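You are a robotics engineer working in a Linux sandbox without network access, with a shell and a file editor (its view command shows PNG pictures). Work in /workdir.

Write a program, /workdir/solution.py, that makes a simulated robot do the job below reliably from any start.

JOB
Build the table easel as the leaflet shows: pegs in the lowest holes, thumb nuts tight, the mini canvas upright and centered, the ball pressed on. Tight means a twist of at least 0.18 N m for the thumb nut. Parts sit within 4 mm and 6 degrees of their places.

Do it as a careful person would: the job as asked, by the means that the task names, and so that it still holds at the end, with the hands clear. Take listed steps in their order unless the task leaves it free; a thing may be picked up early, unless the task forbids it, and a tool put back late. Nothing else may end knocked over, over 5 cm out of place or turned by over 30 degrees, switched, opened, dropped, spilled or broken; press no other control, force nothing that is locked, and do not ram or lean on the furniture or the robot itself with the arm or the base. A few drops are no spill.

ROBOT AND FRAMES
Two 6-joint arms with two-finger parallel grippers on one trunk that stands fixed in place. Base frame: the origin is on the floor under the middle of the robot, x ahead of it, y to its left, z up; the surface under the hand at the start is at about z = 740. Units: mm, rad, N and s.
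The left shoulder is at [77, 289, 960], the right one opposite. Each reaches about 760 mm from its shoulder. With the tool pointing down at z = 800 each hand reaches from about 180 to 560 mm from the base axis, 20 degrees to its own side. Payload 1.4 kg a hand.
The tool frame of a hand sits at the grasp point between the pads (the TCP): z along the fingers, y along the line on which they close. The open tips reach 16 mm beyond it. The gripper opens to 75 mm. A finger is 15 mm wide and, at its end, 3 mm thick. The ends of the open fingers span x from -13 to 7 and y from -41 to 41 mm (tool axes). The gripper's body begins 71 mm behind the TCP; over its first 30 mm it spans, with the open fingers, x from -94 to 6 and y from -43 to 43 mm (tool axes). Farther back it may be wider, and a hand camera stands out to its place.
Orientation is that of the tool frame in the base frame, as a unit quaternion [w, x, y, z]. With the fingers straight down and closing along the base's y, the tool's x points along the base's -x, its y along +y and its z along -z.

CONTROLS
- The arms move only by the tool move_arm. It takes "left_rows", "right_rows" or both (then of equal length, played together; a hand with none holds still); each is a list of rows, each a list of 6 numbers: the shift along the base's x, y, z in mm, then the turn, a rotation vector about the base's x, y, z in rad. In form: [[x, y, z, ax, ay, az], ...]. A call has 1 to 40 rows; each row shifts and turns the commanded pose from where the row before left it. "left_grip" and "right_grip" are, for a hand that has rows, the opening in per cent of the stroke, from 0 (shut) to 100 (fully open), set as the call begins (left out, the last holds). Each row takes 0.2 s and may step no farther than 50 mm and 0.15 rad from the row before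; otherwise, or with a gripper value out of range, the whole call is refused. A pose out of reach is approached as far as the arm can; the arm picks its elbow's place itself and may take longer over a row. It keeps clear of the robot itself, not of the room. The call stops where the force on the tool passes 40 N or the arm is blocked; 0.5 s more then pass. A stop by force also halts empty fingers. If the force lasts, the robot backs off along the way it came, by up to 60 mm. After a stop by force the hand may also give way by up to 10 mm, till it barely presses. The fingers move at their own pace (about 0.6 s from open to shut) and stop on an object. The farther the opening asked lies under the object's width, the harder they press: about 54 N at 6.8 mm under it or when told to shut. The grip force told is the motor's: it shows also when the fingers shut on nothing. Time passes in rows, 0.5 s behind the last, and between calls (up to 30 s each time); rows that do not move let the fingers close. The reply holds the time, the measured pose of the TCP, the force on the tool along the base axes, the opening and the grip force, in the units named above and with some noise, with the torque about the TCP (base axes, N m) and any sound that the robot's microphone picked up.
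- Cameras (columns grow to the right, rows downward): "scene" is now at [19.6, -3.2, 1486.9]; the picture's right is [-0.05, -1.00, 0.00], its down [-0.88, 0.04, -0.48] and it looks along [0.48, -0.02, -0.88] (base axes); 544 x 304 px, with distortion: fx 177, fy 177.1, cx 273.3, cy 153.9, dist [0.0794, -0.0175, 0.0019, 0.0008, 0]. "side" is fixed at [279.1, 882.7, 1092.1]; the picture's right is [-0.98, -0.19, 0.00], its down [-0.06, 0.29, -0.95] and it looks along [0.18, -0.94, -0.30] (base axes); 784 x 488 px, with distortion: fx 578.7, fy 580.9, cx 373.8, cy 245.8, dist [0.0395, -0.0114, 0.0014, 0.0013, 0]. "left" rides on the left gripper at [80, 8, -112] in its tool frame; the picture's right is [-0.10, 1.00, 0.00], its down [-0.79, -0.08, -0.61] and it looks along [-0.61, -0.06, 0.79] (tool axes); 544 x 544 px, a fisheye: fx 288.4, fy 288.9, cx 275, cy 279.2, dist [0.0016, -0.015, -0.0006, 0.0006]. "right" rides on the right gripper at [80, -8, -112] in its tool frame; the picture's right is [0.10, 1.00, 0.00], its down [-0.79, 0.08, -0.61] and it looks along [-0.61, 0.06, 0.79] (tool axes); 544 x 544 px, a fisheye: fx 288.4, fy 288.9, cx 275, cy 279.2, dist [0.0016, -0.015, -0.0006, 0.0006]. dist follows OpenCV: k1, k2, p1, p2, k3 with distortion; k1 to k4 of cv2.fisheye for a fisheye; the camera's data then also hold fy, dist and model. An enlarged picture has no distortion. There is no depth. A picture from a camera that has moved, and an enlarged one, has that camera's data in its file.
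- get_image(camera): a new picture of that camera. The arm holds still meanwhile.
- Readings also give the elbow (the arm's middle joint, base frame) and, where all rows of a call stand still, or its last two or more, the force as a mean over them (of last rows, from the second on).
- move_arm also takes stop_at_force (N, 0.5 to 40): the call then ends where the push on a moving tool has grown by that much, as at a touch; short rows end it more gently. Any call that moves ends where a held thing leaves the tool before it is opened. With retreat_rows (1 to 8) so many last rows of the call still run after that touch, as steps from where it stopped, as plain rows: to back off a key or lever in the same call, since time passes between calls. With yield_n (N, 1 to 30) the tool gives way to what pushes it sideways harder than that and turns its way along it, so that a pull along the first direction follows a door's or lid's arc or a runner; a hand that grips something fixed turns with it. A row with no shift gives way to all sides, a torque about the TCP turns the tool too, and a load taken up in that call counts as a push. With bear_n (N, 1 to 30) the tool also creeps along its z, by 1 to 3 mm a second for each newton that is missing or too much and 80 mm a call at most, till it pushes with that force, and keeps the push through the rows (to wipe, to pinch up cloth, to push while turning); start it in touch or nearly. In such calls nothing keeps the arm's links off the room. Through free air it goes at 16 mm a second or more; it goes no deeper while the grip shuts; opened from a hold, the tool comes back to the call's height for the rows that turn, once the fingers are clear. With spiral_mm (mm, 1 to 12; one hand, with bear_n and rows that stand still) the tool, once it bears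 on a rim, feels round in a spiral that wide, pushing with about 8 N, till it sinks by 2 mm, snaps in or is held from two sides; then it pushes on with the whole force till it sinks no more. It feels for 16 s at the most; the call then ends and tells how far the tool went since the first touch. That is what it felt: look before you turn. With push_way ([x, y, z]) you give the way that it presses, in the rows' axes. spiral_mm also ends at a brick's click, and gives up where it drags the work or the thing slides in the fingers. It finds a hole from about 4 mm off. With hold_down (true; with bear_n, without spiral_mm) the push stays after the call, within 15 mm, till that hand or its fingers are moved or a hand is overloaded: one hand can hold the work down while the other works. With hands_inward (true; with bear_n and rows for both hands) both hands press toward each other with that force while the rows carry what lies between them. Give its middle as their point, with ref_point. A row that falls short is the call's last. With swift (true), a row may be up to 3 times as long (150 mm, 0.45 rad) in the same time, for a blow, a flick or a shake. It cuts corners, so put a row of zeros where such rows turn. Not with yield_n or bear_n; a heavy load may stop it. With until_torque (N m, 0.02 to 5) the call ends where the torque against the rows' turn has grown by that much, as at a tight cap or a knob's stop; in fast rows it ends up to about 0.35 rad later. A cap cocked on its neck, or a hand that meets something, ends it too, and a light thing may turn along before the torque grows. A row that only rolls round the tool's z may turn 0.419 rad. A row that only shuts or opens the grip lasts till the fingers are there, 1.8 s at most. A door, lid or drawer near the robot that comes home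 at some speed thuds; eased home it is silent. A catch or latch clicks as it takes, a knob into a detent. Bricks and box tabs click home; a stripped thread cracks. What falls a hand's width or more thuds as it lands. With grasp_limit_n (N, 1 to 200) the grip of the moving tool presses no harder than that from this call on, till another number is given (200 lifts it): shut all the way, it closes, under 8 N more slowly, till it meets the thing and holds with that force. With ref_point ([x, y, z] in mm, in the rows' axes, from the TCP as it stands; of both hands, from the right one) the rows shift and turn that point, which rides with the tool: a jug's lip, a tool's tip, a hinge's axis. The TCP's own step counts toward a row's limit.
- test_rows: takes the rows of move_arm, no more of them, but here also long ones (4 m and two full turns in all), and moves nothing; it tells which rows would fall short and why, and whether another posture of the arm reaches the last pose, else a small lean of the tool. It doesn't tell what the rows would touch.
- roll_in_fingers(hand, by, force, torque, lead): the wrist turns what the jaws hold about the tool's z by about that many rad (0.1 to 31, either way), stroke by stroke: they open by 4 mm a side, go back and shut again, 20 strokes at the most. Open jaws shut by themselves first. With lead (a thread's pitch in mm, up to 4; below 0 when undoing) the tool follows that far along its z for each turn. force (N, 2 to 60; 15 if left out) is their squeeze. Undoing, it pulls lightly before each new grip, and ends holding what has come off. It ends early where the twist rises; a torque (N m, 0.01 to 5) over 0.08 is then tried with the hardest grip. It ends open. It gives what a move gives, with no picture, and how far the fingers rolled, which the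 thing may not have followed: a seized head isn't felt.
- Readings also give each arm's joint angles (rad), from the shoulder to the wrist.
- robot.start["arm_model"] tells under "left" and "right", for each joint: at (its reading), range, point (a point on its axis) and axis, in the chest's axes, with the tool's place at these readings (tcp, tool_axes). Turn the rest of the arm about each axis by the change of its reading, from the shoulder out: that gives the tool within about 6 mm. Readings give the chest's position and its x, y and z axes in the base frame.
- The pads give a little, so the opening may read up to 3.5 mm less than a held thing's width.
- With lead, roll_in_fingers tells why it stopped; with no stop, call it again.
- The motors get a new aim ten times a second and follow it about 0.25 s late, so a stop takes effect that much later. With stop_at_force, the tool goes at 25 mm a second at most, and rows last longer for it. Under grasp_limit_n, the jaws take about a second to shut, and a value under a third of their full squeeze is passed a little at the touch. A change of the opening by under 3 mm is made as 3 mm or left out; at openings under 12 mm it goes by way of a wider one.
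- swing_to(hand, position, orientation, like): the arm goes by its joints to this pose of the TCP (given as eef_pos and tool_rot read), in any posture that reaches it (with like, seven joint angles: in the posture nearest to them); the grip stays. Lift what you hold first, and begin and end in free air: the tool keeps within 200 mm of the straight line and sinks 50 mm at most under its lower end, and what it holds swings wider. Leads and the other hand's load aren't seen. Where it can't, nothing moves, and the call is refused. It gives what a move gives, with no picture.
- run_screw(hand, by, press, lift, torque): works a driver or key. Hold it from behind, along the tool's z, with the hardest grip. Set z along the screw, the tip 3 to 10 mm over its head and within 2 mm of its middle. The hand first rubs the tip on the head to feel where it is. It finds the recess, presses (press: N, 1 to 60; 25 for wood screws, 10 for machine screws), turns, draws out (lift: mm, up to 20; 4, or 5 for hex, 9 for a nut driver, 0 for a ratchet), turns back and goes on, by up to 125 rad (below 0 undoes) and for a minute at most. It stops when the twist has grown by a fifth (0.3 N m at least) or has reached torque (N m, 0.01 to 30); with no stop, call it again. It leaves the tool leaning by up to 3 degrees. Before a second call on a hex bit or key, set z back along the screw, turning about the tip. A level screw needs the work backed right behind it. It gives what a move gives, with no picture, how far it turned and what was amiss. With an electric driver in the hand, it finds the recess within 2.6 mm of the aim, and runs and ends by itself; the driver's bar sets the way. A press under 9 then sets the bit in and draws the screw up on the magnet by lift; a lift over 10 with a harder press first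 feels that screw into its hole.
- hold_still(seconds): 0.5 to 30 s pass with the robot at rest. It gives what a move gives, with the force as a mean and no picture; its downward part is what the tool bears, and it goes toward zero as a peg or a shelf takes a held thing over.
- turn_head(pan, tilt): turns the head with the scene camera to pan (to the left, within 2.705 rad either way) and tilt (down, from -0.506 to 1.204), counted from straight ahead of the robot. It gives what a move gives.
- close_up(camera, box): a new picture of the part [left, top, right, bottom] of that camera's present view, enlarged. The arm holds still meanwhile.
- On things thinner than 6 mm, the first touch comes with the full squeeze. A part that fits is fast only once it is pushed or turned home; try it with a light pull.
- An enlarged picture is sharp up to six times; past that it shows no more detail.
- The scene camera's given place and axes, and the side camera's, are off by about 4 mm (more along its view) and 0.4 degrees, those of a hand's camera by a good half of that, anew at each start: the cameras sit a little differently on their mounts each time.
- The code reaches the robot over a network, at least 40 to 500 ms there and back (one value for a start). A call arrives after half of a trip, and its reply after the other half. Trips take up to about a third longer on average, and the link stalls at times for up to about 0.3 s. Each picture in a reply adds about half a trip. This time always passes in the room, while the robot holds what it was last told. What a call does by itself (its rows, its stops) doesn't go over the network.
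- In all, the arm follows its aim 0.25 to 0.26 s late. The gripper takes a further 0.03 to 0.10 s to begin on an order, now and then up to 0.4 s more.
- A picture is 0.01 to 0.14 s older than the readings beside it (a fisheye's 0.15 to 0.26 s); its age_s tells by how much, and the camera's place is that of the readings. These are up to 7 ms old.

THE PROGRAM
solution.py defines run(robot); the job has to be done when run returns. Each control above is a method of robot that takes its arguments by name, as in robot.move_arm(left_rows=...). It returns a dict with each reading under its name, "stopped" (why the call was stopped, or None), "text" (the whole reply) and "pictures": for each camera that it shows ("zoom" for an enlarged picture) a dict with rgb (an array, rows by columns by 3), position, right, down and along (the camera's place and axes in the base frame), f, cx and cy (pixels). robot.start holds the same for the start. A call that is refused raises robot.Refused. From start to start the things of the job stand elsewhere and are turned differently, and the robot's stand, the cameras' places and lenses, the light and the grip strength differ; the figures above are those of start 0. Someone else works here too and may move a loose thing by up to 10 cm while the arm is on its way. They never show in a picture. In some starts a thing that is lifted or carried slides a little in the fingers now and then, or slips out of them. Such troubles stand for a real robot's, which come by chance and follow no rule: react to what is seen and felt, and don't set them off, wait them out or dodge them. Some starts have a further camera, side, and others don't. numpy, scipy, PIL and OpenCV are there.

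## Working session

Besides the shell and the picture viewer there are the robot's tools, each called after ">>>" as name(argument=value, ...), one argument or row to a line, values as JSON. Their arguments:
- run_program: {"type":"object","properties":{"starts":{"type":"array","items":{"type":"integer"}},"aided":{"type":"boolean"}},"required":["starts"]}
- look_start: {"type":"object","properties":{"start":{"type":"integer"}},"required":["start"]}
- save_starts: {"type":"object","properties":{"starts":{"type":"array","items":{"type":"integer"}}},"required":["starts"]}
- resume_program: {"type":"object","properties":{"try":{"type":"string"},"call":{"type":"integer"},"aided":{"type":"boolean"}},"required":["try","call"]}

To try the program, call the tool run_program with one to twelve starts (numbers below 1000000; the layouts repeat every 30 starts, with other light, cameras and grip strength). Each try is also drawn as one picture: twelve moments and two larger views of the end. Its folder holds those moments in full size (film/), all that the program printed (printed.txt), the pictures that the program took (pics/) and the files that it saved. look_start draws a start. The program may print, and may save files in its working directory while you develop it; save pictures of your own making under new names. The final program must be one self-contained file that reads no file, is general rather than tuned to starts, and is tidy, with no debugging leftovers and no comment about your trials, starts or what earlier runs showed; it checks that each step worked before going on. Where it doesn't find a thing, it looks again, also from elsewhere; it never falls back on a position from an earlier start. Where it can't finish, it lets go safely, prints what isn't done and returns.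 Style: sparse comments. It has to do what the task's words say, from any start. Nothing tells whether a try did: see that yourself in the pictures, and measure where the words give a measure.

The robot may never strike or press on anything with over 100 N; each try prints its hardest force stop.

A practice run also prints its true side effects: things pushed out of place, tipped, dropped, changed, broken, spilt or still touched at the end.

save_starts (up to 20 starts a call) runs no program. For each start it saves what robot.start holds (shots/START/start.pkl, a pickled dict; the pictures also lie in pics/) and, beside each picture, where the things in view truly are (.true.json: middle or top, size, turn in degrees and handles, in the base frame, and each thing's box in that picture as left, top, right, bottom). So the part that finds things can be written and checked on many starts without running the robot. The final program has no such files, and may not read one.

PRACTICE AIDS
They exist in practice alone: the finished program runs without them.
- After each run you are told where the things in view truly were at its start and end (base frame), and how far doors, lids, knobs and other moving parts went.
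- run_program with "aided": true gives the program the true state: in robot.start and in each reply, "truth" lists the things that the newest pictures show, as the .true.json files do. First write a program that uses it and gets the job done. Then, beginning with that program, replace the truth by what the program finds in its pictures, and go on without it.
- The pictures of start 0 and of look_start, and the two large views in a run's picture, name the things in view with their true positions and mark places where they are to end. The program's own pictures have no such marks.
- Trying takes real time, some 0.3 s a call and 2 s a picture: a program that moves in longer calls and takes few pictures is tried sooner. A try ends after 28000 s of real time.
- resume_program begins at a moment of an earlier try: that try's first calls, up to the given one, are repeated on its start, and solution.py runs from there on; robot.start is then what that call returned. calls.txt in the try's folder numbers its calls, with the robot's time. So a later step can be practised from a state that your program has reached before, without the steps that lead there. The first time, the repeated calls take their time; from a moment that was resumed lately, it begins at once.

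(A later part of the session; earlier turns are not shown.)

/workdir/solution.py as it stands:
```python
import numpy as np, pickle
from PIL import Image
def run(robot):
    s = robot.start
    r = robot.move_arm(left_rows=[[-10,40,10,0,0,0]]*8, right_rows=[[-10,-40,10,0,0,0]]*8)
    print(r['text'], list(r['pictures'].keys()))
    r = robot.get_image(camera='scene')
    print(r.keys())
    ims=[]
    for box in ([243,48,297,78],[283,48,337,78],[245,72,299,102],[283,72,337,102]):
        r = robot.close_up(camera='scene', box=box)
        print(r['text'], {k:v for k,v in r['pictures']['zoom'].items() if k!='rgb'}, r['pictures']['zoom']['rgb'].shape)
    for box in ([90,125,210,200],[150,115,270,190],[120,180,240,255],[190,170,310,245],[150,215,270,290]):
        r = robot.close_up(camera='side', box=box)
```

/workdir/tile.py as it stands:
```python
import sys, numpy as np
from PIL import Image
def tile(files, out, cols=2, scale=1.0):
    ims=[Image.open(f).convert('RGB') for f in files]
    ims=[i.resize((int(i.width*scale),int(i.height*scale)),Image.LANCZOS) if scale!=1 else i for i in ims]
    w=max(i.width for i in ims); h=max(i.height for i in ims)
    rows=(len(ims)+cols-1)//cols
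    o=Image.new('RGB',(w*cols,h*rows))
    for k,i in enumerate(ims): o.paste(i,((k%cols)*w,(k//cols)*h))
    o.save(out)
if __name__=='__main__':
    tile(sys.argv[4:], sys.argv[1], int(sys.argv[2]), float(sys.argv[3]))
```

View /workdir/tmp/a.png

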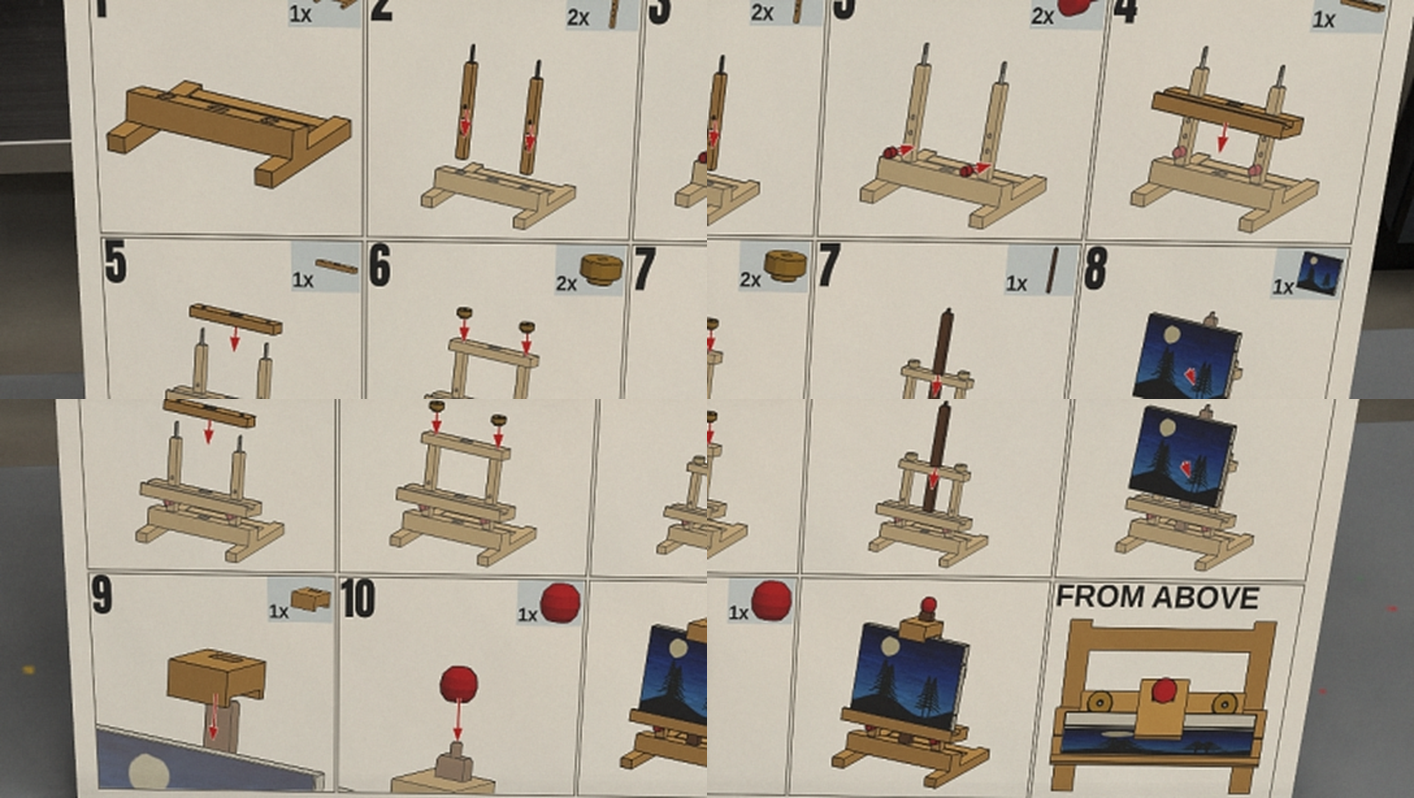

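View /workdir/tmp/b.png

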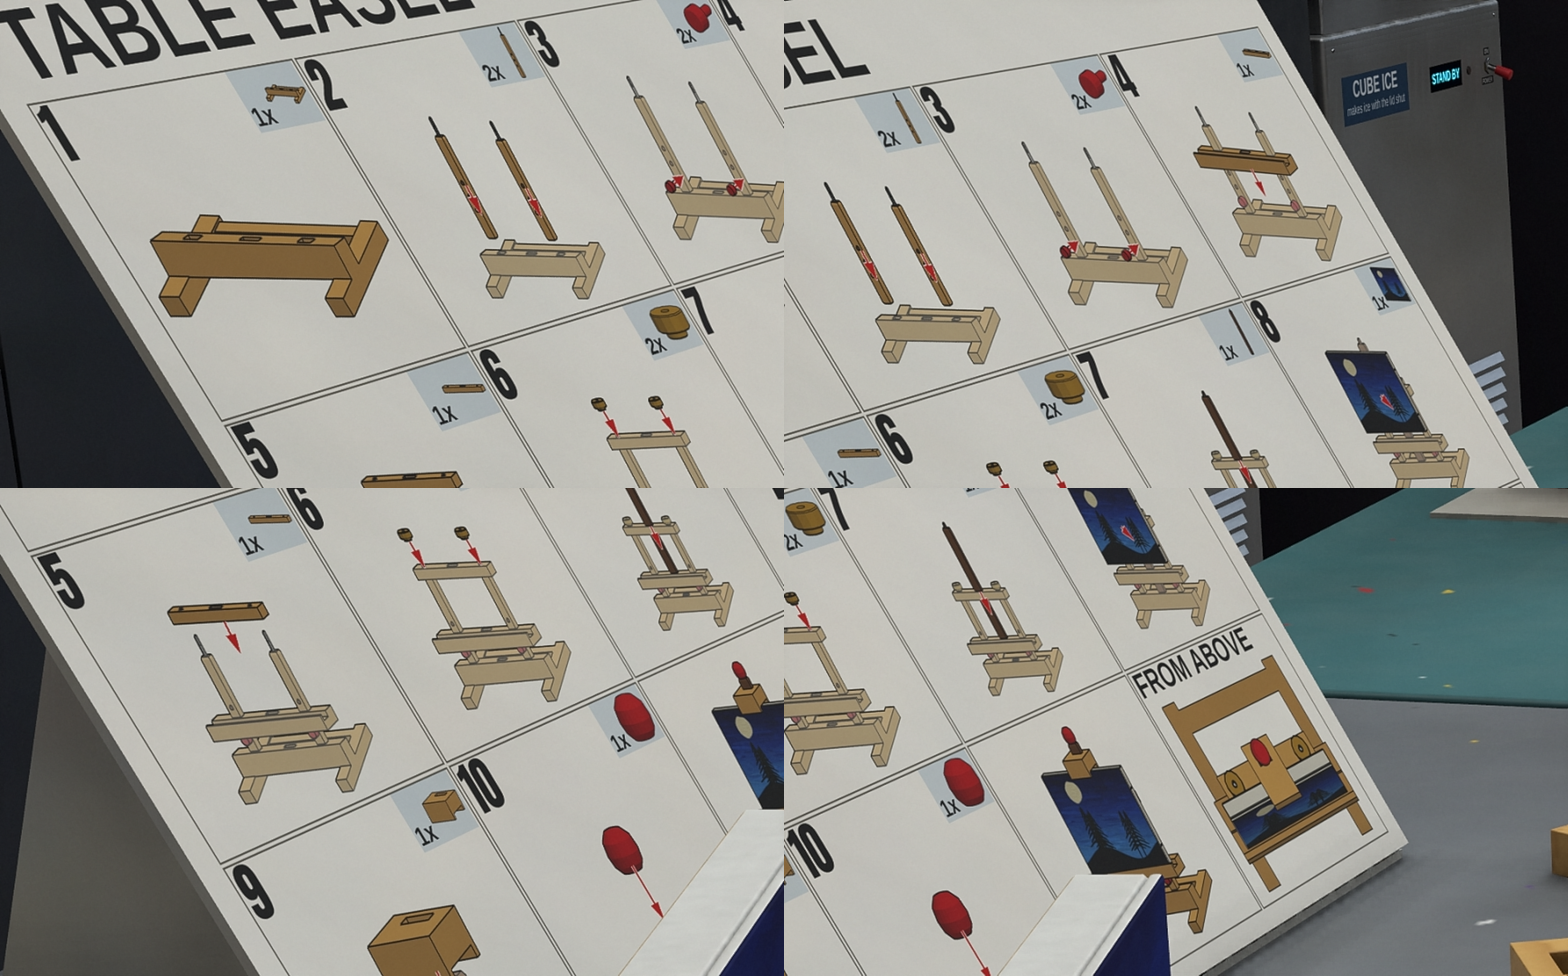

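```bash
cd /workdir; python3 tile.py tmp/a.png 3 0.62 shots/{1,2,4,6,8,9,12,13,16}/pics/000_side.png
```

```text
(no output)
```

View /workdir/tmp/a.png

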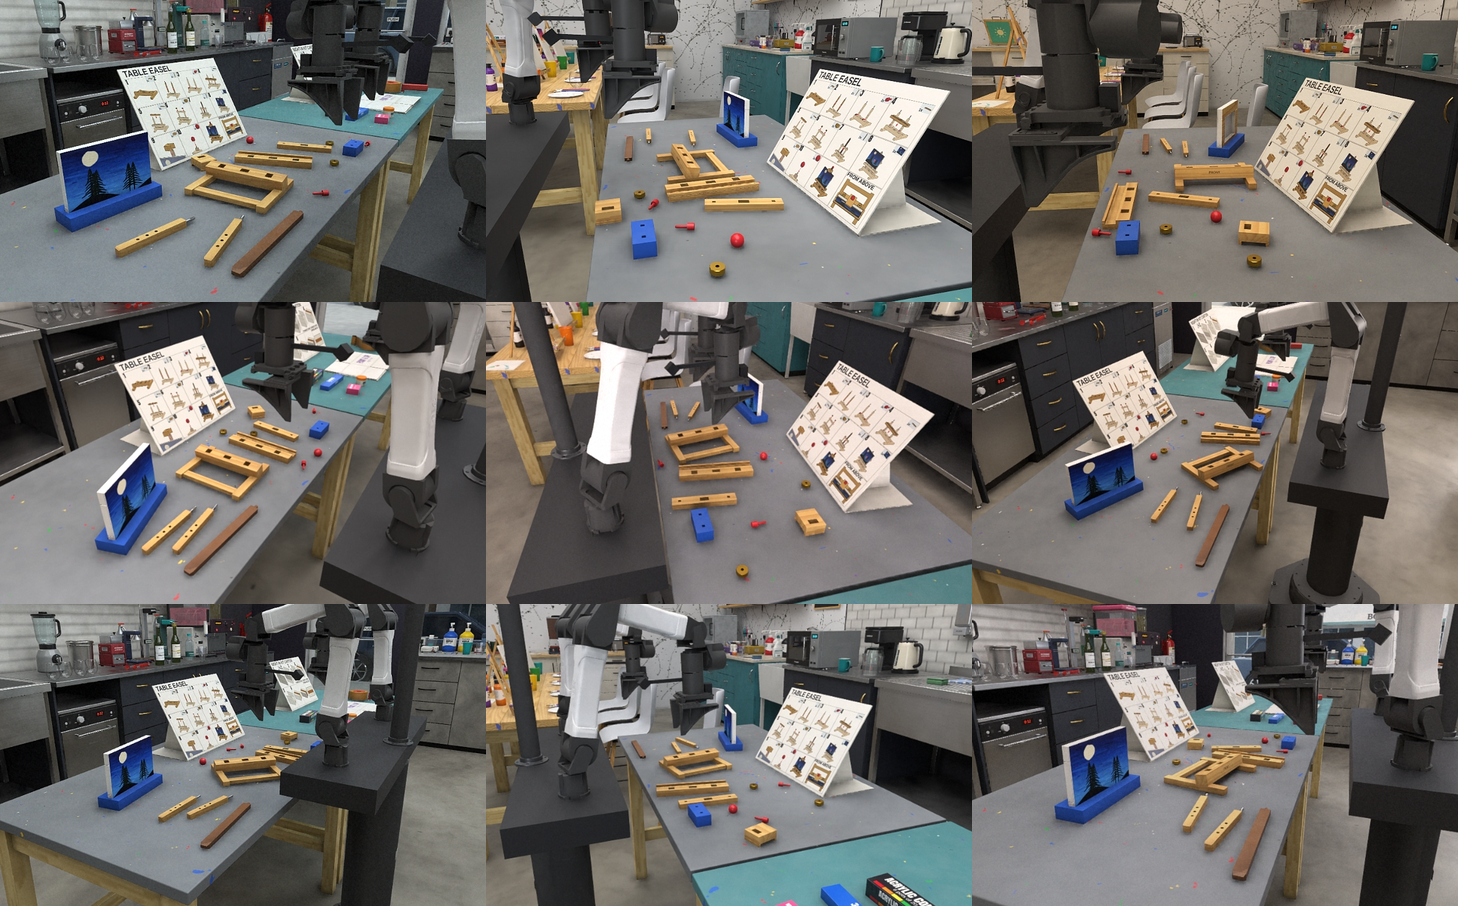

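```bash
cd /workdir; mkdir -p src; cat > src/a_geom.py <<'EOF'
import math

import cv2
import numpy as np
from scipy import ndimage
from scipy.spatial.transform import Rotation

EX, EY, EZ = np.eye(3)
DEG = math.pi / 180


# ---------------------------------------------------------------- poses

def unit(v):
    v = np.asarray(v, float)
    return v / np.linalg.norm(v)


def rot(v):
    return cv2.Rodrigues(np.asarray(v, float).reshape(3, 1))[0]


def rotvec(R):
    return Rotation.from_matrix(R).as_rotvec()


def pose(p=(0, 0, 0), R=None):
    T = np.eye(4)
    T[:3, 3] = p
    if R is not None:
        T[:3, :3] = R
    return T


def shift(x=0.0, y=0.0, z=0.0):
    return pose((x, y, z))


def turn(axis, angle):
    return pose(R=rot(np.asarray(axis) * angle))


def inv(T):
    return pose(-T[:3, :3].T @ T[:3, 3], T[:3, :3].T)


def apply(T, pts):
    return np.asarray(pts, float) @ T[:3, :3].T + T[:3, 3]


def moved(T, d):
    return pose(T[:3, 3] + d, T[:3, :3])


def frame(p, z, y):
    z = unit(z)
    x = unit(np.cross(y, z))
    return pose(p, np.column_stack([x, np.cross(z, x), z]))


def gap_between(A, B):
    """Shift and turn (base axes) that take pose A to pose B."""
    return np.r_[B[:3, 3] - A[:3, 3], rotvec(B[:3, :3] @ A[:3, :3].T)]


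def stepped(T, d):
    return pose(T[:3, 3] + d[:3], rot(d[3:]) @ T[:3, :3])


def yaw_of(T):
    return math.atan2(T[1, 0], T[0, 0])


def wrap(a):
    return (a + math.pi) % (2 * math.pi) - math.pi


def from_reading(p, q):
    return pose(p, Rotation.from_quat([q[1], q[2], q[3], q[0]]).as_matrix())
EOF
cat > src/b_kin.py <<'EOF'


# ---------------------------------------------------------------- arm kinematics

UPPER, FORE, FORE_BEND, WRIST, HAND, CRANK = 264.0, 252.24, 0.2402, 74.0, 166.4, 43.7
Q_LOW = np.array([-2.583, -1.535, 0.035, -1.535, 0.035, -2.059])
Q_HIGH = np.array([3.019, 2.059, 3.054, 1.535, 3.106, 2.059])
SIDE = {"left": 1.0, "right": -1.0}


def chain(hand, q):
    """Joint points, joint axes and tool pose for six joint angles."""
    s = SIDE[hand]
    out = np.array([math.cos(q[0]), -s * math.sin(q[0]), 0.0])
    n = np.array([-out[1], out[0], 0.0])

    def way(a):
        return math.sin(a) * out + math.cos(a) * EZ

    root = np.array([60.0, 300.0 * s, 960.0])
    shoulder = root + 20 * out
    elbow = shoulder + UPPER * way(q[1])
    pitch = q[1] + q[2] + q[3]
    knuckle = elbow + FORE * way(q[1] + q[2] - FORE_BEND)
    d, a = way(pitch), way(pitch - math.pi / 2)
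    wrist = knuckle + WRIST * d
    tilt = s * (q[4] - math.pi / 2)
    z = math.cos(tilt) * d + math.sin(tilt) * n
    y0 = math.cos(tilt) * n - math.sin(tilt) * d
    roll = -s * q[5]
    x = -math.cos(roll) * a + math.sin(roll) * y0
    y = math.cos(roll) * y0 + math.sin(roll) * a
    tool = pose(wrist + HAND * z + CRANK * x, np.column_stack([x, y, z]))
    points = np.array([root, shoulder, elbow, knuckle, wrist, wrist])
    axes = np.array([-s * EZ, n, n, n, s * a, -s * z])
    return points, axes, tool


def joints_for(hand, T):
    """Elbow-up joint angles for a tool pose, and the room (rad) left to the nearest limit."""
    s = SIDE[hand]
    x, z = T[:3, 0], T[:3, 2]
    w = T[:3, 3] - HAND * z - CRANK * x - (60.0, 300.0 * s, 960.0)
    az = math.atan2(w[1], w[0])
    out = np.array([math.cos(az), math.sin(az), 0.0])
    n = np.array([-out[1], out[0], 0.0])
    tilt = math.asin(max(-1.0, min(1.0, z @ n)))
    pitch = math.atan2(z @ out, z[2]) % (2 * math.pi)
    d = math.sin(pitch) * out + math.cos(pitch) * EZ
    a = -math.cos(pitch) * out + math.sin(pitch) * EZ
    r = math.hypot(w[0], w[1]) - 20 - WRIST * math.sin(pitch)
    h = w[2] - WRIST * math.cos(pitch)
    span = math.hypot(r, h)
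    bend = math.acos(max(-1.0, min(1.0, (span ** 2 - UPPER ** 2 - FORE ** 2) / (2 * UPPER * FORE))))
    q2 = math.atan2(r, h) - math.atan2(FORE * math.sin(bend), UPPER + FORE * math.cos(bend))
    q3 = bend + FORE_BEND
    roll = math.atan2(x @ (math.cos(tilt) * n - math.sin(tilt) * d), -x @ a)
    q = np.array([-s * az, q2, q3, pitch - q2 - q3, math.pi / 2 + s * tilt, -s * roll])
    room = min((q - Q_LOW).min(), (Q_HIGH - q).min(), (UPPER + FORE - span) / 100)
    return q, room
EOF
cat > t_kin.py <<'EOF'
import pickle
exec(open('src/a_geom.py').read()); exec(open('src/b_kin.py').read())
np.set_printoptions(precision=3,suppress=True)
for s in (0,4,6,13,16):
    d=pickle.load(open(f'shots/{s}/start.pkl','rb'))
    for h in SIDE:
        q=np.array(d['arm_model'][h]['at'])[[0,1,3,4,5,6]]
        P,A,T=chain(h,q)
        Tr=from_reading(d[h+'_eef_pos'],d[h+'_tool_rot'])
        print(s,h,gap_between(T,Tr), joints_for(h,Tr)[0]-q, np.abs(A-np.array(d['arm_model'][h]['axis'])[[0,1,3,4,5,6]]).max())
rng=np.random.default_rng(0)
for h in SIDE:
  for i in range(3):
    q=np.array([0.3,0.4,1.5,0.3,1.57,0])+rng.uniform(-1,1,6)*.9
    print(joints_for(h,chain(h,q)[2])[0]-q)
print({k:type(v) for k,v in d['pictures']['left'].items()})
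EOF
python3 t_kin.py
```

```text
0 left [-0.211  0.309 -0.009  0.001  0.     0.   ] [ 0.    -0.     0.001  0.001  0.001  0.   ] 6.898696513679692e-05
0 right [-0.288 -0.055 -0.158  0.001  0.001  0.002] [ 0.    -0.     0.001 -0.    -0.001 -0.002] 5.956833639356651e-05
4 left [-0.334  0.007  0.237  0.001 -0.001 -0.   ] [ 0.001 -0.002  0.001  0.     0.002  0.001] 4.645218849724797e-05
4 right [-0.278 -0.08  -0.009  0.001 -0.001 -0.   ] [-0.001 -0.001  0.001 -0.    -0.001 -0.001] 0.00010212261674741839
6 left [-0.335 -0.112  0.097  0.001 -0.002 -0.   ] [ 0.001 -0.003  0.002 -0.001  0.001  0.001] 0.00013737830469035678
6 right [-0.231 -0.06   0.074 -0.001  0.    -0.001] [-0.    -0.001  0.001 -0.     0.001  0.001] 4.568553441368093e-05
13 left [-0.311  0.227  0.069  0.001  0.001 -0.   ] [-0.    -0.     0.     0.001  0.001 -0.001] 9.265353440731186e-05
13 right [-0.354  0.128  0.142  0.     0.001  0.   ] [ 0.001 -0.     0.     0.001 -0.     0.   ] 3.88174867865243e-05
16 left [-0.133  0.003  0.091  0.001  0.001 -0.   ] [ 0.    -0.     0.     0.     0.001  0.   ] 8.547815155662657e-05
16 right [-0.302 -0.055 -0.14   0.001 -0.001  0.   ] [-0.001 -0.002  0.002 -0.001 -0.001 -0.001] 5.736203366506036e-05
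[-0.  0. -0.  0.  0.  0.]
[-0. -0. -0.  0.  0. -0.]
[ 0. -0.  0.  0.  0. -0.]
[-0. -0.  0. -0.  0. -0.]
[ 0.  0. -0. -0.  0.  0.]
[ 0.  0. -0.  0.  0.  0.]
{'position': <class 'numpy.ndarray'>, 'right': <class 'numpy.ndarray'>, 'down': <class 'numpy.ndarray'>, 'along': <class 'numpy.ndarray'>, 'f': <class 'float'>, 'cx': <class 'float'>, 'cy': <class 'float'>, 'fy': <class 'float'>, 'dist': <class 'numpy.ndarray'>, 'model': <class 'str'>, 'age_s': <class 'float'>, 'rgb': <class 'numpy.ndarray'>}
```

```bash
cd /workdir; sed -i 's/166.4, 43.7/166.4, 44.0/' src/b_kin.py; cat > exp1.py <<'EOF'

import pickle
np.set_printoptions(precision=2,suppress=True,linewidth=160)
def run(robot):
    st=dict(robot.start)
    h='right'
    def rd(r): return from_reading(r[h+'_eef_pos'],r[h+'_tool_rot'])
    cmd=rd(st)
    def go(T,n=None,tag='',hold=0,**kw):
        nonlocal cmd
        d=gap_between(cmd,T)
        n=n or max(1,int(np.ceil(max(np.linalg.norm(d[:3])/30,np.linalg.norm(d[3:])/0.12))))
        r=robot.move_arm(right_rows=[list(d/n)]*n+[[0]*6]*hold,**kw)
        cmd=T
        e=gap_between(cmd,rd(r))
        print(tag,'t',r['time'],'err',e[:3],e[3:]/DEG,'F',r[h+'_wrist_force'],'dq',(np.array(r[h+'_joint angles'])[[0,1,3,4,5,6]]-joints_for(h,cmd)[0])/DEG,r['stopped'])
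        return r
    T=frame((420,-150,860),-EZ,EY)
    r=go(T,tag='go'); print(r['text'])
    go(T,tag='still')
    for ax,name in ((EX,'x'),(EY,'y'),(EZ,'z')):
        for i in range(4):
            T=moved(T,ax*1.5); go(T,tag='+'+name)
        for i in range(5):
            T=moved(T,-ax*1.5); go(T,tag='-'+name)
    for i in range(3):
        T=T@turn(EZ,1*DEG); go(T,tag='+roll')
    for i in range(4):
        T=T@turn(EZ,-1*DEG); go(T,tag='-roll')
    r=robot.hold_still(seconds=2); print(r['text'])
EOF
cat src/a_geom.py src/b_kin.py exp1.py > solution.py
```

```text
(no output)
```

>>> run_program(
  starts=[0],
)

```text
start 0: the program ran to its end; ended at 33 s after 37 calls; force stops 0; side effects: none; picture: runs/004_start0/film.png
truly, at the start (base frame, mm): easel base middle [558.0, 5.0, 764.0], turned 171.0 degrees; easel upright middle [430.0, 271.0, 748.0], turned 2.0 degrees; ledge peg middle [523.0, -274.0, 747.0], turned -21.0 degrees; easel upright middle [465.0, 286.0, 748.0], turned 0.0 degrees; ledge peg middle [379.0, -59.0, 747.0], turned 47.0 degrees; canvas ledge middle [422.0, -468.0, 750.0], turned 13.0 degrees; cross rail middle [606.0, -391.0, 748.0], turned -120.0 degrees; easel mast middle [350.0, 283.0, 746.0], turned 9.0 degrees; mini canvas middle [553.0, 322.0, 821.0], turned -78.0 degrees; canvas clamp middle [585.0, -148.0, 753.0], turned -62.0 degrees; thumb nut middle [455.0, -226.0, 747.0], turned 110.0 degrees; thumb nut middle [311.0, -239.0, 747.0], turned -123.0 degrees; mast ball middle [330.0, 52.0, 751.0], turned 50.0 degrees; peg holder middle [360.0, -350.0, 755.0], turned -90.0 degrees; canvas holder middle [553.0, 322.0, 755.0], turned -78.0 degrees
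truly, at the end (base frame, mm): easel base middle [558.0, 5.0, 764.0], turned 171.0 degrees; easel upright middle [430.0, 271.0, 748.0], turned 2.0 degrees; ledge peg middle [523.0, -274.0, 747.0], turned -21.0 degrees; easel upright middle [465.0, 286.0, 748.0], turned 0.0 degrees; ledge peg middle [379.0, -59.0, 747.0], turned 47.0 degrees; canvas ledge middle [422.0, -468.0, 750.0], turned 13.0 degrees; cross rail middle [606.0, -391.0, 748.0], turned -120.0 degrees; easel mast middle [350.0, 283.0, 746.0], turned 9.0 degrees; mini canvas middle [553.0, 322.0, 821.0], turned -78.0 degrees; canvas clamp middle [585.0, -148.0, 753.0], turned -62.0 degrees; thumb nut middle [455.0, -226.0, 747.0], turned 110.0 degrees; thumb nut middle [311.0, -239.0, 747.0], turned -123.0 degrees; mast ball middle [330.0, 52.0, 751.0], turned 50.0 degrees; peg holder middle [360.0, -350.0, 755.0], turned -90.0 degrees; canvas holder middle [553.0, 322.0, 755.0], turned -78.0 degrees; leaflet middle [828.0, -133.0, 873.0], turned -94.0 degrees
 [-0.5, 0.6, -1.0] dq [ 0.15  0.06  0.11 -0.09  0.01  0.38] None
+z t 19.7 err [ 0.2  0.8 -0.6] [ 0.    0.   -0.23] F [0.7, -0.3, -1.8] dq [ 0.03  0.15 -0.2   0.02  0.01  0.38] None
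+z t 20.5 err [ 0.1  0.2 -1.2] [ 0.    0.11 -0.23] F [0.7, 0.9, -0.9] dq [ 0.03  0.18  0.01 -0.16  0.01  0.26] None
-z t 21.4 err [-0.1  0.7 -0.2] [ 0.    0.11 -0.23] F [0.4, 0.3, -0.1] dq [ 0.03  0.09 -0.09  0.02  0.01  0.26] None
-z t 22.2 err [-0.4  0.7  0.5] [ 0.    0.11 -0.23] F [1.0, 0.5, 0.1] dq [ 0.03  0.01 -0.06  0.19  0.01  0.26] None
-z t 23.0 err [-0.4  0.4  0.6] [ 0.    0.11 -0.23] F [0.1, 0.0, 1.1] dq [ 0.03 -0.03 -0.09  0.2   0.01  0.26] None
-z t 23.8 err [0.  0.4 1. ] [ 0.    0.   -0.23] F [-0.1, 0.1, 0.4] dq [ 0.03 -0.   -0.29  0.26  0.01  0.26] None
-z t 24.6 err [0.  0.5 1.4] [ 0.    0.   -0.23] F [0.4, -0.7, 1.2] dq [ 0.03 -0.1  -0.2   0.26  0.01  0.26] None
+roll t 25.4 err [0.4 0.4 0.9] [ 0.    0.11 -0.03] F [-0.7, -0.5, -0.1] dq [ 0.07  0.08 -0.36  0.31  0.01  0.04] None
+roll t 26.2 err [0.4 0.6 1. ] [0.   0.11 0.17] F [1.6, 0.1, 0.1] dq [ 0.05  0.14 -0.47  0.35  0.01 -0.06] None
+roll t 27.1 err [0.1 0.4 0.1] [-0.11  0.12  0.02] F [1.6, 0.8, -0.8] dq [ 0.03  0.21 -0.3   0.28  0.01  0.01] None
-roll t 27.9 err [0.4 0.9 0.5] [ 0.    0.11 -0.41] F [1.5, 0.2, 0.0] dq [ 0.05  0.26 -0.47  0.35  0.01  0.46] None
-roll t 28.7 err [0.4 0.5 0.5] [ 0.    0.11 -0.26] F [0.9, 0.8, 1.0] dq [ 0.07  0.19 -0.36  0.31  0.01  0.33] None
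-roll t 29.5 err [0.3 0.5 0.5] [-0.    0.11 -0.46] F [-1.7, -1.3, -0.5] dq [ 0.03  0.13 -0.37  0.26  0.01  0.55] None
-roll t 30.3 err [0.5 0.  0.3] [ 0.    0.   -0.43] F [-1.2, -0.3, 1.5] dq [-0.07  0.07 -0.27  0.11  0.01  0.25] None
time: 32.9
left_eef_pos: [315.3, 112.9, 971.6]
left_tool_rot: [0.001, 0.0, 1.0, 0.002]
left_wrist_force: [-0.7, 1.0, 0.3]
left_mean force: [0.22, 0.05, 0.12]
left_wrist_torque: [0.03, -0.03, -0.02]
left_finger_gap: 75.0
left_gripper_force: 0.0
left_joint angles: [0.56, 0.311, 0.0, 1.497, 1.333, 1.574, 0.562]
left_elbow: [145.1, 246.0, 1210.9]
right_eef_pos: [419.0, -151.5, 858.9]
right_tool_rot: [0.0, -0.005, 1.0, 0.0]
right_wrist_force: [-0.5, -0.4, 0.5]
right_mean force: [0.11, 0.02, 0.66]
right_wrist_torque: [0.05, 0.02, -0.04]
right_finger_gap: 75.0
right_gripper_force: 0.1
right_joint angles: [0.354, 0.681, 0.0, 1.395, 1.066, 1.571, 0.342]
right_elbow: [234.8, -234.9, 1164.9]
chest position: [0.2, 0.1, 960.0]
chest axes: [[1.0, 0.0, 0.0], [0.0, 1.0, 0.0], [0.0, 0.0, 1.0]]
head pan, tilt: [-0.049, 1.07]
```

```bash
cd /workdir; grep -v "^left\|^chest" runs/004_start0/printed.txt | head -36 | cut -c1-170
```

```text
go t 1.8 err [-1.3 -0.6  1.6] [ 0.    0.11 -0.23] F [-5.6, -2.0, 0.0] dq [-0.09 -0.45  0.34  0.19  0.01  0.26] None
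time: 1.8
right_eef_pos: [418.7, -150.6, 861.6]
right_tool_rot: [-0.001, 0.002, 1.0, 0.0]
right_wrist_force: [-5.6, -2.0, 0.0]
right_wrist_torque: [0.0, -0.03, -0.02]
right_finger_gap: 75.0
right_gripper_force: 0.0
right_joint angles: [0.354, 0.677, 0.0, 1.389, 1.077, 1.571, 0.36]
right_elbow: [233.9, -235.0, 1166.0]
right joints allow a turn about the tool's z of: [1.745, -2.443]
head pan, tilt: [-0.049, 1.07]
still t 2.6 err [-1.1 -0.6  1.6] [ 0.    0.   -0.23] F [-3.7, -0.9, -0.2] dq [-0.09 -0.45  0.34  0.07  0.01  0.26] None
+x t 3.4 err [-0.4 -0.2  1.7] [ 0.11 -0.11 -0.23] F [-3.2, -0.8, -0.1] dq [-0.02 -0.37  0.2   0.08  0.01  0.21] None
+x t 4.2 err [0.6 0.3 1. ] [ 0.11 -0.23 -0.23] F [-2.9, -0.6, 0.3] dq [-0.01 -0.07 -0.05 -0.09  0.01  0.17] None
+x t 5.1 err [-0.4  0.4  0.5] [ 0.11 -0.23 -0.23] F [-4.9, -0.8, 0.1] dq [ 0.06 -0.34  0.34 -0.2   0.01  0.23] None
+x t 5.9 err [-0.4  0.7  0.1] [ 0.11 -0.11 -0.23] F [-2.2, -1.3, -0.1] dq [ 0.13 -0.27  0.5  -0.32  0.01  0.3 ] None
-x t 6.7 err [ 0.   0.1 -0.5] [ 0.    0.   -0.23] F [2.0, 0.5, 0.0] dq [ 0.06  0.    0.11 -0.2   0.01  0.23] None
-x t 7.5 err [-0.6  0.2 -0.3] [ 0.    0.11 -0.11] F [3.8, 0.4, -0.5] dq [ 0.05 -0.01  0.07  0.02  0.01  0.17] None
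-x t 8.3 err [-0.7 -0.2  0.3] [ 0.    0.11 -0.11] F [2.8, 1.3, 0.3] dq [-0.02  0.03 -0.09  0.14  0.01  0.1 ] None
-x t 9.1 err [-0.9 -0.2 -0.2] [-0.11  0.23  0.  ] F [2.7, 1.2, -0.1] dq [0.03 0.07 0.05 0.07 0.01 0.03] None
-x t 9.9 err [-1.  -0.9  0.1] [-0.11  0.23  0.  ] F [2.8, 1.3, -0.4] dq [-0.04 -0.01  0.02  0.18  0.01 -0.04] None
+y t 10.8 err [-0.6 -1.2  0. ] [0.   0.23 0.  ] F [-1.5, -0.8, 1.2] dq [-0.11 -0.01  0.11  0.1   0.01 -0.11] None
+y t 11.6 err [-0.7 -0.8 -0.3] [0. 0. 0.] F [-1.9, -1.2, -0.7] dq [-0.13 -0.14  0.32 -0.16  0.01 -0.13] None
+y t 12.4 err [-0.4 -0.7  0.3] [ 0.11 -0.11  0.  ] F [-3.4, -1.3, -0.2] dq [-0.09 -0.26  0.36 -0.24  0.01 -0.09] None
+y t 13.2 err [0.2 0.  0.1] [ 0.11 -0.11  0.  ] F [-2.5, -1.0, 0.5] dq [ 0.01 -0.1   0.16 -0.16  0.01 -0.1 ] None
-y t 14.0 err [-0.4  0.7 -0.3] [0. 0. 0.] F [2.5, 1.0, 0.1] dq [ 0.09  0.03  0.13 -0.13  0.01  0.09] None
-y t 14.8 err [-0.6  1.  -0.8] [ 0.    0.11 -0.23] F [2.5, 0.7, 0.5] dq [ 0.21  0.15  0.03 -0.04  0.01  0.27] None
-y t 15.7 err [-0.7  0.6 -0.8] [ 0.    0.11 -0.23] F [5.0, 2.2, -0.1] dq [ 0.06  0.04  0.11 -0.08  0.01  0.29] None
-y t 16.5 err [-0.4  0.7 -0.8] [ 0.    0.23 -0.23] F [2.0, 0.4, -0.2] dq [ 0.07  0.16 -0.09  0.12  0.01  0.36] None
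-y t 17.3 err [-0.3  0.7  0.6] [ 0.    0.11 -0.23] F [1.5, 1.4, 0.1] dq [ 0.03 -0.   -0.06  0.2   0.01  0.38] None
+z t 18.1 err [-0.3  0.6 -0.9] [ 0.    0.11 -0.23] F [2.7, 1.9, -0.2] dq [ 0.03  0.09  0.14 -0.09  0.01  0.38] None
+z t 18.9 err [-0.8  0.8 -1. ] [ 0.    0.11 -0.23] F [-0.5, 0.6, -1.0] dq [ 0.15  0.06  0.11 -0.09  0.01  0.38] None
+z t 19.7 err [ 0.2  0.8 -0.6] [ 0.    0.   -0.23] F [0.7, -0.3, -1.8] dq [ 0.03  0.15 -0.2   0.02  0.01  0.38] None
+z t 20.5 err [ 0.1  0.2 -1.2] [ 0.    0.11 -0.23] F [0.7, 0.9, -0.9] dq [ 0.03  0.18  0.01 -0.16  0.01  0.26] None
-z t 21.4 err [-0.1  0.7 -0.2] [ 0.    0.11 -0.23] F [0.4, 0.3, -0.1] dq [ 0.03  0.09 -0.09  0.02  0.01  0.26] None
```

```bash
cd /workdir; cat > src/c_cam.py <<'EOF'


# ---------------------------------------------------------------- cameras

class View:
    """One picture with its camera model; T is the camera's pose (right, down, along)."""

    def __init__(self, pic):
        self.rgb = np.asarray(pic["rgb"], np.uint8)
        self.h, self.w = self.rgb.shape[:2]
        u, _, vt = np.linalg.svd(np.column_stack([pic["right"], pic["down"], pic["along"]]))
        self.T = pose(pic["position"], u @ vt)
        self.f = np.array([pic["f"], pic.get("fy", pic["f"])], float)
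        self.c = np.array([pic["cx"], pic["cy"]], float)
        self.dist = np.asarray(pic["dist"], float) if "dist" in pic else None
        self.fisheye = pic.get("model") == "fisheye"

    def _bend(self, t):
        k, t2 = self.dist, t * t
        return t * (1 + t2 * (k[0] + t2 * (k[1] + t2 * (k[2] + t2 * k[3]))))

    def _warp(self, n):
        k = self.dist
        x, y = n[..., 0], n[..., 1]
        r2 = np.minimum(x * x + y * y, 5.0)
        g = 1 + r2 * (k[0] + r2 * (k[1] + r2 * k[4]))
        return np.stack([x * g + 2 * k[2] * x * y + k[3] * (r2 + 2 * x * x),
                         y * g + k[2] * (r2 + 2 * y * y) + 2 * k[3] * x * y], -1)

    def pixels(self, P):
        """Pixels of points given in the camera's own axes."""
        P = np.asarray(P, float)
        if self.fisheye:
            r = np.maximum(np.hypot(P[..., 0], P[..., 1]), 1e-9)
            n = P[..., :2] * (self._bend(np.minimum(np.arctan2(r, P[..., 2]), 1.8)) / r)[..., None]
        else:
            n = P[..., :2] / np.maximum(P[..., 2:], 1e-3)
            if self.dist is not None:
                n = self._warp(n)
        return n * self.f + self.c

    def project(self, P):
        return self.pixels(apply(inv(self.T), P))

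    def rays(self, uv):
        """Unit rays in the camera's own axes."""
        n = (np.asarray(uv, float) - self.c) / self.f
        if self.fisheye:
            r = np.maximum(np.hypot(n[..., 0], n[..., 1]), 1e-9)
            t = r.copy()
            for _ in range(8):
                t += r - self._bend(t)
            return np.concatenate([n * (np.sin(t) / r)[..., None], np.cos(t)[..., None]], -1)
        m = n.copy()
        if self.dist is not None:
            for _ in range(15):
                m += n - self._warp(m)
        d = np.concatenate([m, np.ones_like(m[..., :1])], -1)
        return d / np.linalg.norm(d, axis=-1, keepdims=True)

    def on_level(self, uv, z):
        d = self.rays(uv) @ self.T[:3, :3].T
        return self.T[:3, 3] + d * ((z - self.T[2, 3]) / np.minimum(d[..., 2:], -1e-3))
EOF
cat > exp2.py <<'EOF'

import pickle
def run(robot):
    st=robot.start
    truth=st['truth']
    robot.move_arm(left_rows=[[-8,35,5,0,0,0]]*8, right_rows=[[-8,-35,5,0,0,0]]*8)
    out=[]
    for cam in ('side','scene'):
        v=View(st['pictures'][cam])
        seen=set()
        for t in truth:
            if t['name'] in seen or t['name'] in('leaflet','varnish jar','wine charm box'): continue
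            seen.add(t['name'])
            s=np.array(t['size']); R=rot(EZ*t['yaw']*DEG)@rot(EX*t['tilt']*DEG)
            c=np.array([[a,b,c] for a in(-.5,.5) for b in(-.5,.5) for c in(-.5,.5)])*(s+10)@R.T+t['centre']
            uv=v.project(c); lo=uv.min(0); hi=uv.max(0); m=(lo+hi)/2
            k=min(7,(np.array([v.w,v.h])/(hi-lo)).min())
            half=np.array([v.w,v.h])/k/2
            m=np.clip(m,half,np.array([v.w,v.h])-half-1)
            if cam=='scene' and t['name'] not in('easel base','canvas ledge','easel upright','canvas holder'): continue
            r=robot.close_up(camera=cam,box=[int(x) for x in np.r_[m-half,m+half]])
            out.append((cam,t,r['pictures']['zoom']))
    pickle.dump(out,open('zooms.pkl','wb'))
EOF
cat src/a_geom.py src/b_kin.py src/c_cam.py exp2.py > solution.py
```

```text
(no output)
```

>>> run_program(
  starts=[0,2],
  aided=true,
)

```text
start 0: the program ran to its end; ended at 5 s after 17 calls; force stops 0; side effects: none; picture: runs/005_start0/film.png
truly, at the start (base frame, mm): easel base middle [558.0, 5.0, 764.0], turned 171.0 degrees; easel upright middle [430.0, 271.0, 748.0], turned 2.0 degrees; ledge peg middle [523.0, -274.0, 747.0], turned -21.0 degrees; easel upright middle [465.0, 286.0, 748.0], turned 0.0 degrees; ledge peg middle [379.0, -59.0, 747.0], turned 47.0 degrees; canvas ledge middle [422.0, -468.0, 750.0], turned 13.0 degrees; cross rail middle [606.0, -391.0, 748.0], turned -120.0 degrees; easel mast middle [350.0, 283.0, 746.0], turned 9.0 degrees; mini canvas middle [553.0, 322.0, 821.0], turned -78.0 degrees; canvas clamp middle [585.0, -148.0, 753.0], turned -62.0 degrees; thumb nut middle [455.0, -226.0, 747.0], turned 110.0 degrees; thumb nut middle [311.0, -239.0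, 747.0], turned -123.0 degrees; mast ball middle [330.0, 52.0, 751.0], turned 50.0 degrees; peg holder middle [360.0, -350.0, 755.0], turned -90.0 degrees; canvas holder middle [553.0, 322.0, 755.0], turned -78.0 degrees
truly, at the end (base frame, mm): easel base middle [558.0, 5.0, 764.0], turned 171.0 degrees; easel upright middle [430.0, 271.0, 748.0], turned 2.0 degrees; ledge peg middle [523.0, -274.0, 747.0], turned -21.0 degrees; easel upright middle [465.0, 286.0, 748.0], turned 0.0 degrees; ledge peg middle [379.0, -59.0, 747.0], turned 47.0 degrees; canvas ledge middle [422.0, -468.0, 750.0], turned 13.0 degrees; cross rail middle [606.0, -391.0, 748.0], turned -120.0 degrees; easel mast middle [350.0, 283.0, 746.0], turned 9.0 degrees; mini canvas middle [553.0, 322.0, 821.0], turned -78.0 degrees; canvas clamp middle [585.0, -148.0, 753.0], turned -62.0 degrees; thumb nut middle [455.0, -226.0, 747.0], turned 110.0 degrees; thumb nut middle [311.0, -239.0, 747.0], turned -123.0 degrees; mast ball middle [330.0, 52.0, 751.0], turned 50.0 degrees; peg holder middle [360.0, -350.0, 755.0], turned -90.0 degrees; canvas holder middle [553.0, 322.0, 755.0], turned -78.0 degrees

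start 2: the program ran to its end; ended at 4 s after 15 calls; force stops 0; side effects: none; picture: runs/005_start2/film.png
truly, at the start (base frame, mm): easel base middle [517.0, 110.0, 764.0], turned -87.0 degrees; easel upright middle [418.0, 458.0, 748.0], turned -3.0 degrees; ledge peg middle [388.0, -104.0, 747.0], turned 152.0 degrees; easel upright middle [565.0, 392.0, 748.0], turned -6.0 degrees; ledge peg middle [440.0, -213.0, 747.0], turned 76.0 degrees; canvas ledge middle [533.0, -52.0, 750.0], turned 3.0 degrees; cross rail middle [580.0, -152.0, 748.0], turned -13.0 degrees; easel mast middle [347.0, 341.0, 746.0], turned -3.0 degrees; mini canvas middle [721.0, 381.0, 821.0], turned -85.0 degrees; canvas clamp middle [296.0, -123.0, 753.0], turned -178.0 degrees; thumb nut middle [362.0, -43.0, 747.0], turned -45.0 degrees; thumb nut middle [468.0, -362.0, 747.0], turned -4.0 degrees; mast ball middle [523.0, -291.0, 751.0], turned -48.0 degrees; peg holder middle [360.0, -250.0, 755.0], turned -90.0 degrees
truly, at the end (base frame, mm): easel base middle [517.0, 110.0, 764.0], turned -87.0 degrees; easel upright middle [418.0, 458.0, 748.0], turned -3.0 degrees; ledge peg middle [388.0, -104.0, 747.0], turned 152.0 degrees; easel upright middle [565.0, 392.0, 748.0], turned -6.0 degrees; ledge peg middle [440.0, -213.0, 747.0], turned 76.0 degrees; canvas ledge middle [533.0, -52.0, 750.0], turned 3.0 degrees; cross rail middle [580.0, -152.0, 748.0], turned -13.0 degrees; easel mast middle [347.0, 341.0, 746.0], turned -3.0 degrees; mini canvas middle [721.0, 381.0, 821.0], turned -85.0 degrees; canvas clamp middle [296.0, -123.0, 753.0], turned -178.0 degrees; thumb nut middle [362.0, -43.0, 747.0], turned -45.0 degrees; thumb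 nut middle [468.0, -362.0, 747.0], turned -4.0 degrees; mast ball middle [523.0, -291.0, 751.0], turned -48.0 degrees; peg holder middle [360.0, -250.0, 755.0], turned -90.0 degrees
```

```bash
cd /workdir; ls runs runs/005*/ runs/006*; python3 -c "
import pickle,glob
for f in sorted(glob.glob('runs/00[56]*/zooms.pkl')):
    for i,(c,t,p) in enumerate(pickle.load(open(f,'rb'))): print(f[5:15],i+2,c,t['name'],round(p['f']),end='; ')
"
```

```text
runs:
002_start0
003_start0
004_start0
005_start0
005_start2

runs/005_start0/:
calls.txt
film
film.png
pics
printed.txt
solution.py
zooms.pkl

runs/005_start2/:
calls.txt
film
film.png
pics
printed.txt
solution.py
zooms.pkl
005_start0 2 side easel base 2673; 005_start0 3 side easel upright 2913; 005_start0 4 side ledge peg 4050; 005_start0 5 side canvas ledge 4055; 005_start0 6 side cross rail 4052; 005_start0 7 side easel mast 2033; 005_start0 8 side mini canvas 1345; 005_start0 9 side canvas clamp 4055; 005_start0 10 side thumb nut 4055; 005_start0 11 side mast ball 4060; 005_start0 12 side peg holder 4050; 005_start0 13 side canvas holder 2105; 005_start0 14 scene easel base 1194; 005_start0 15 scene easel upright 1239; 005_start0 16 scene canvas ledge 1168; 005_start0 17 scene canvas holder 1244; 005_start2 2 side easel base 3453; 005_start2 3 side easel upright 4201; 005_start2 4 side ledge peg 4200; 005_start2 5 side canvas ledge 2900; 005_start2 6 side cross rail 3459; 005_start2 7 side easel mast 4213; 005_start2 8 side mini canvas 3153; 005_start2 9 side canvas clamp 4200; 005_start2 10 side thumb nut 4195; 005_start2 11 side mast ball 4204; 005_start2 12 side peg holder 3682; 005_start2 13 scene easel base 1254; 005_start2 14 scene easel upright 1583; 005_start2 15 scene canvas ledge 1254; ls: cannot access 'runs/006*':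 No such file or directory
```

```bash
cd /workdir; A=runs/005_start0/pics; B=runs/005_start2/pics; python3 tile.py tmp/a.png 2 1 $A/002_zoom.png $B/002_zoom.png $A/005_zoom.png $B/005_zoom.png; python3 tile.py tmp/b.png 2 1 $A/009_zoom.png $B/009_zoom.png $A/006_zoom.png $B/006_zoom.png
```

```text
(no output)
```

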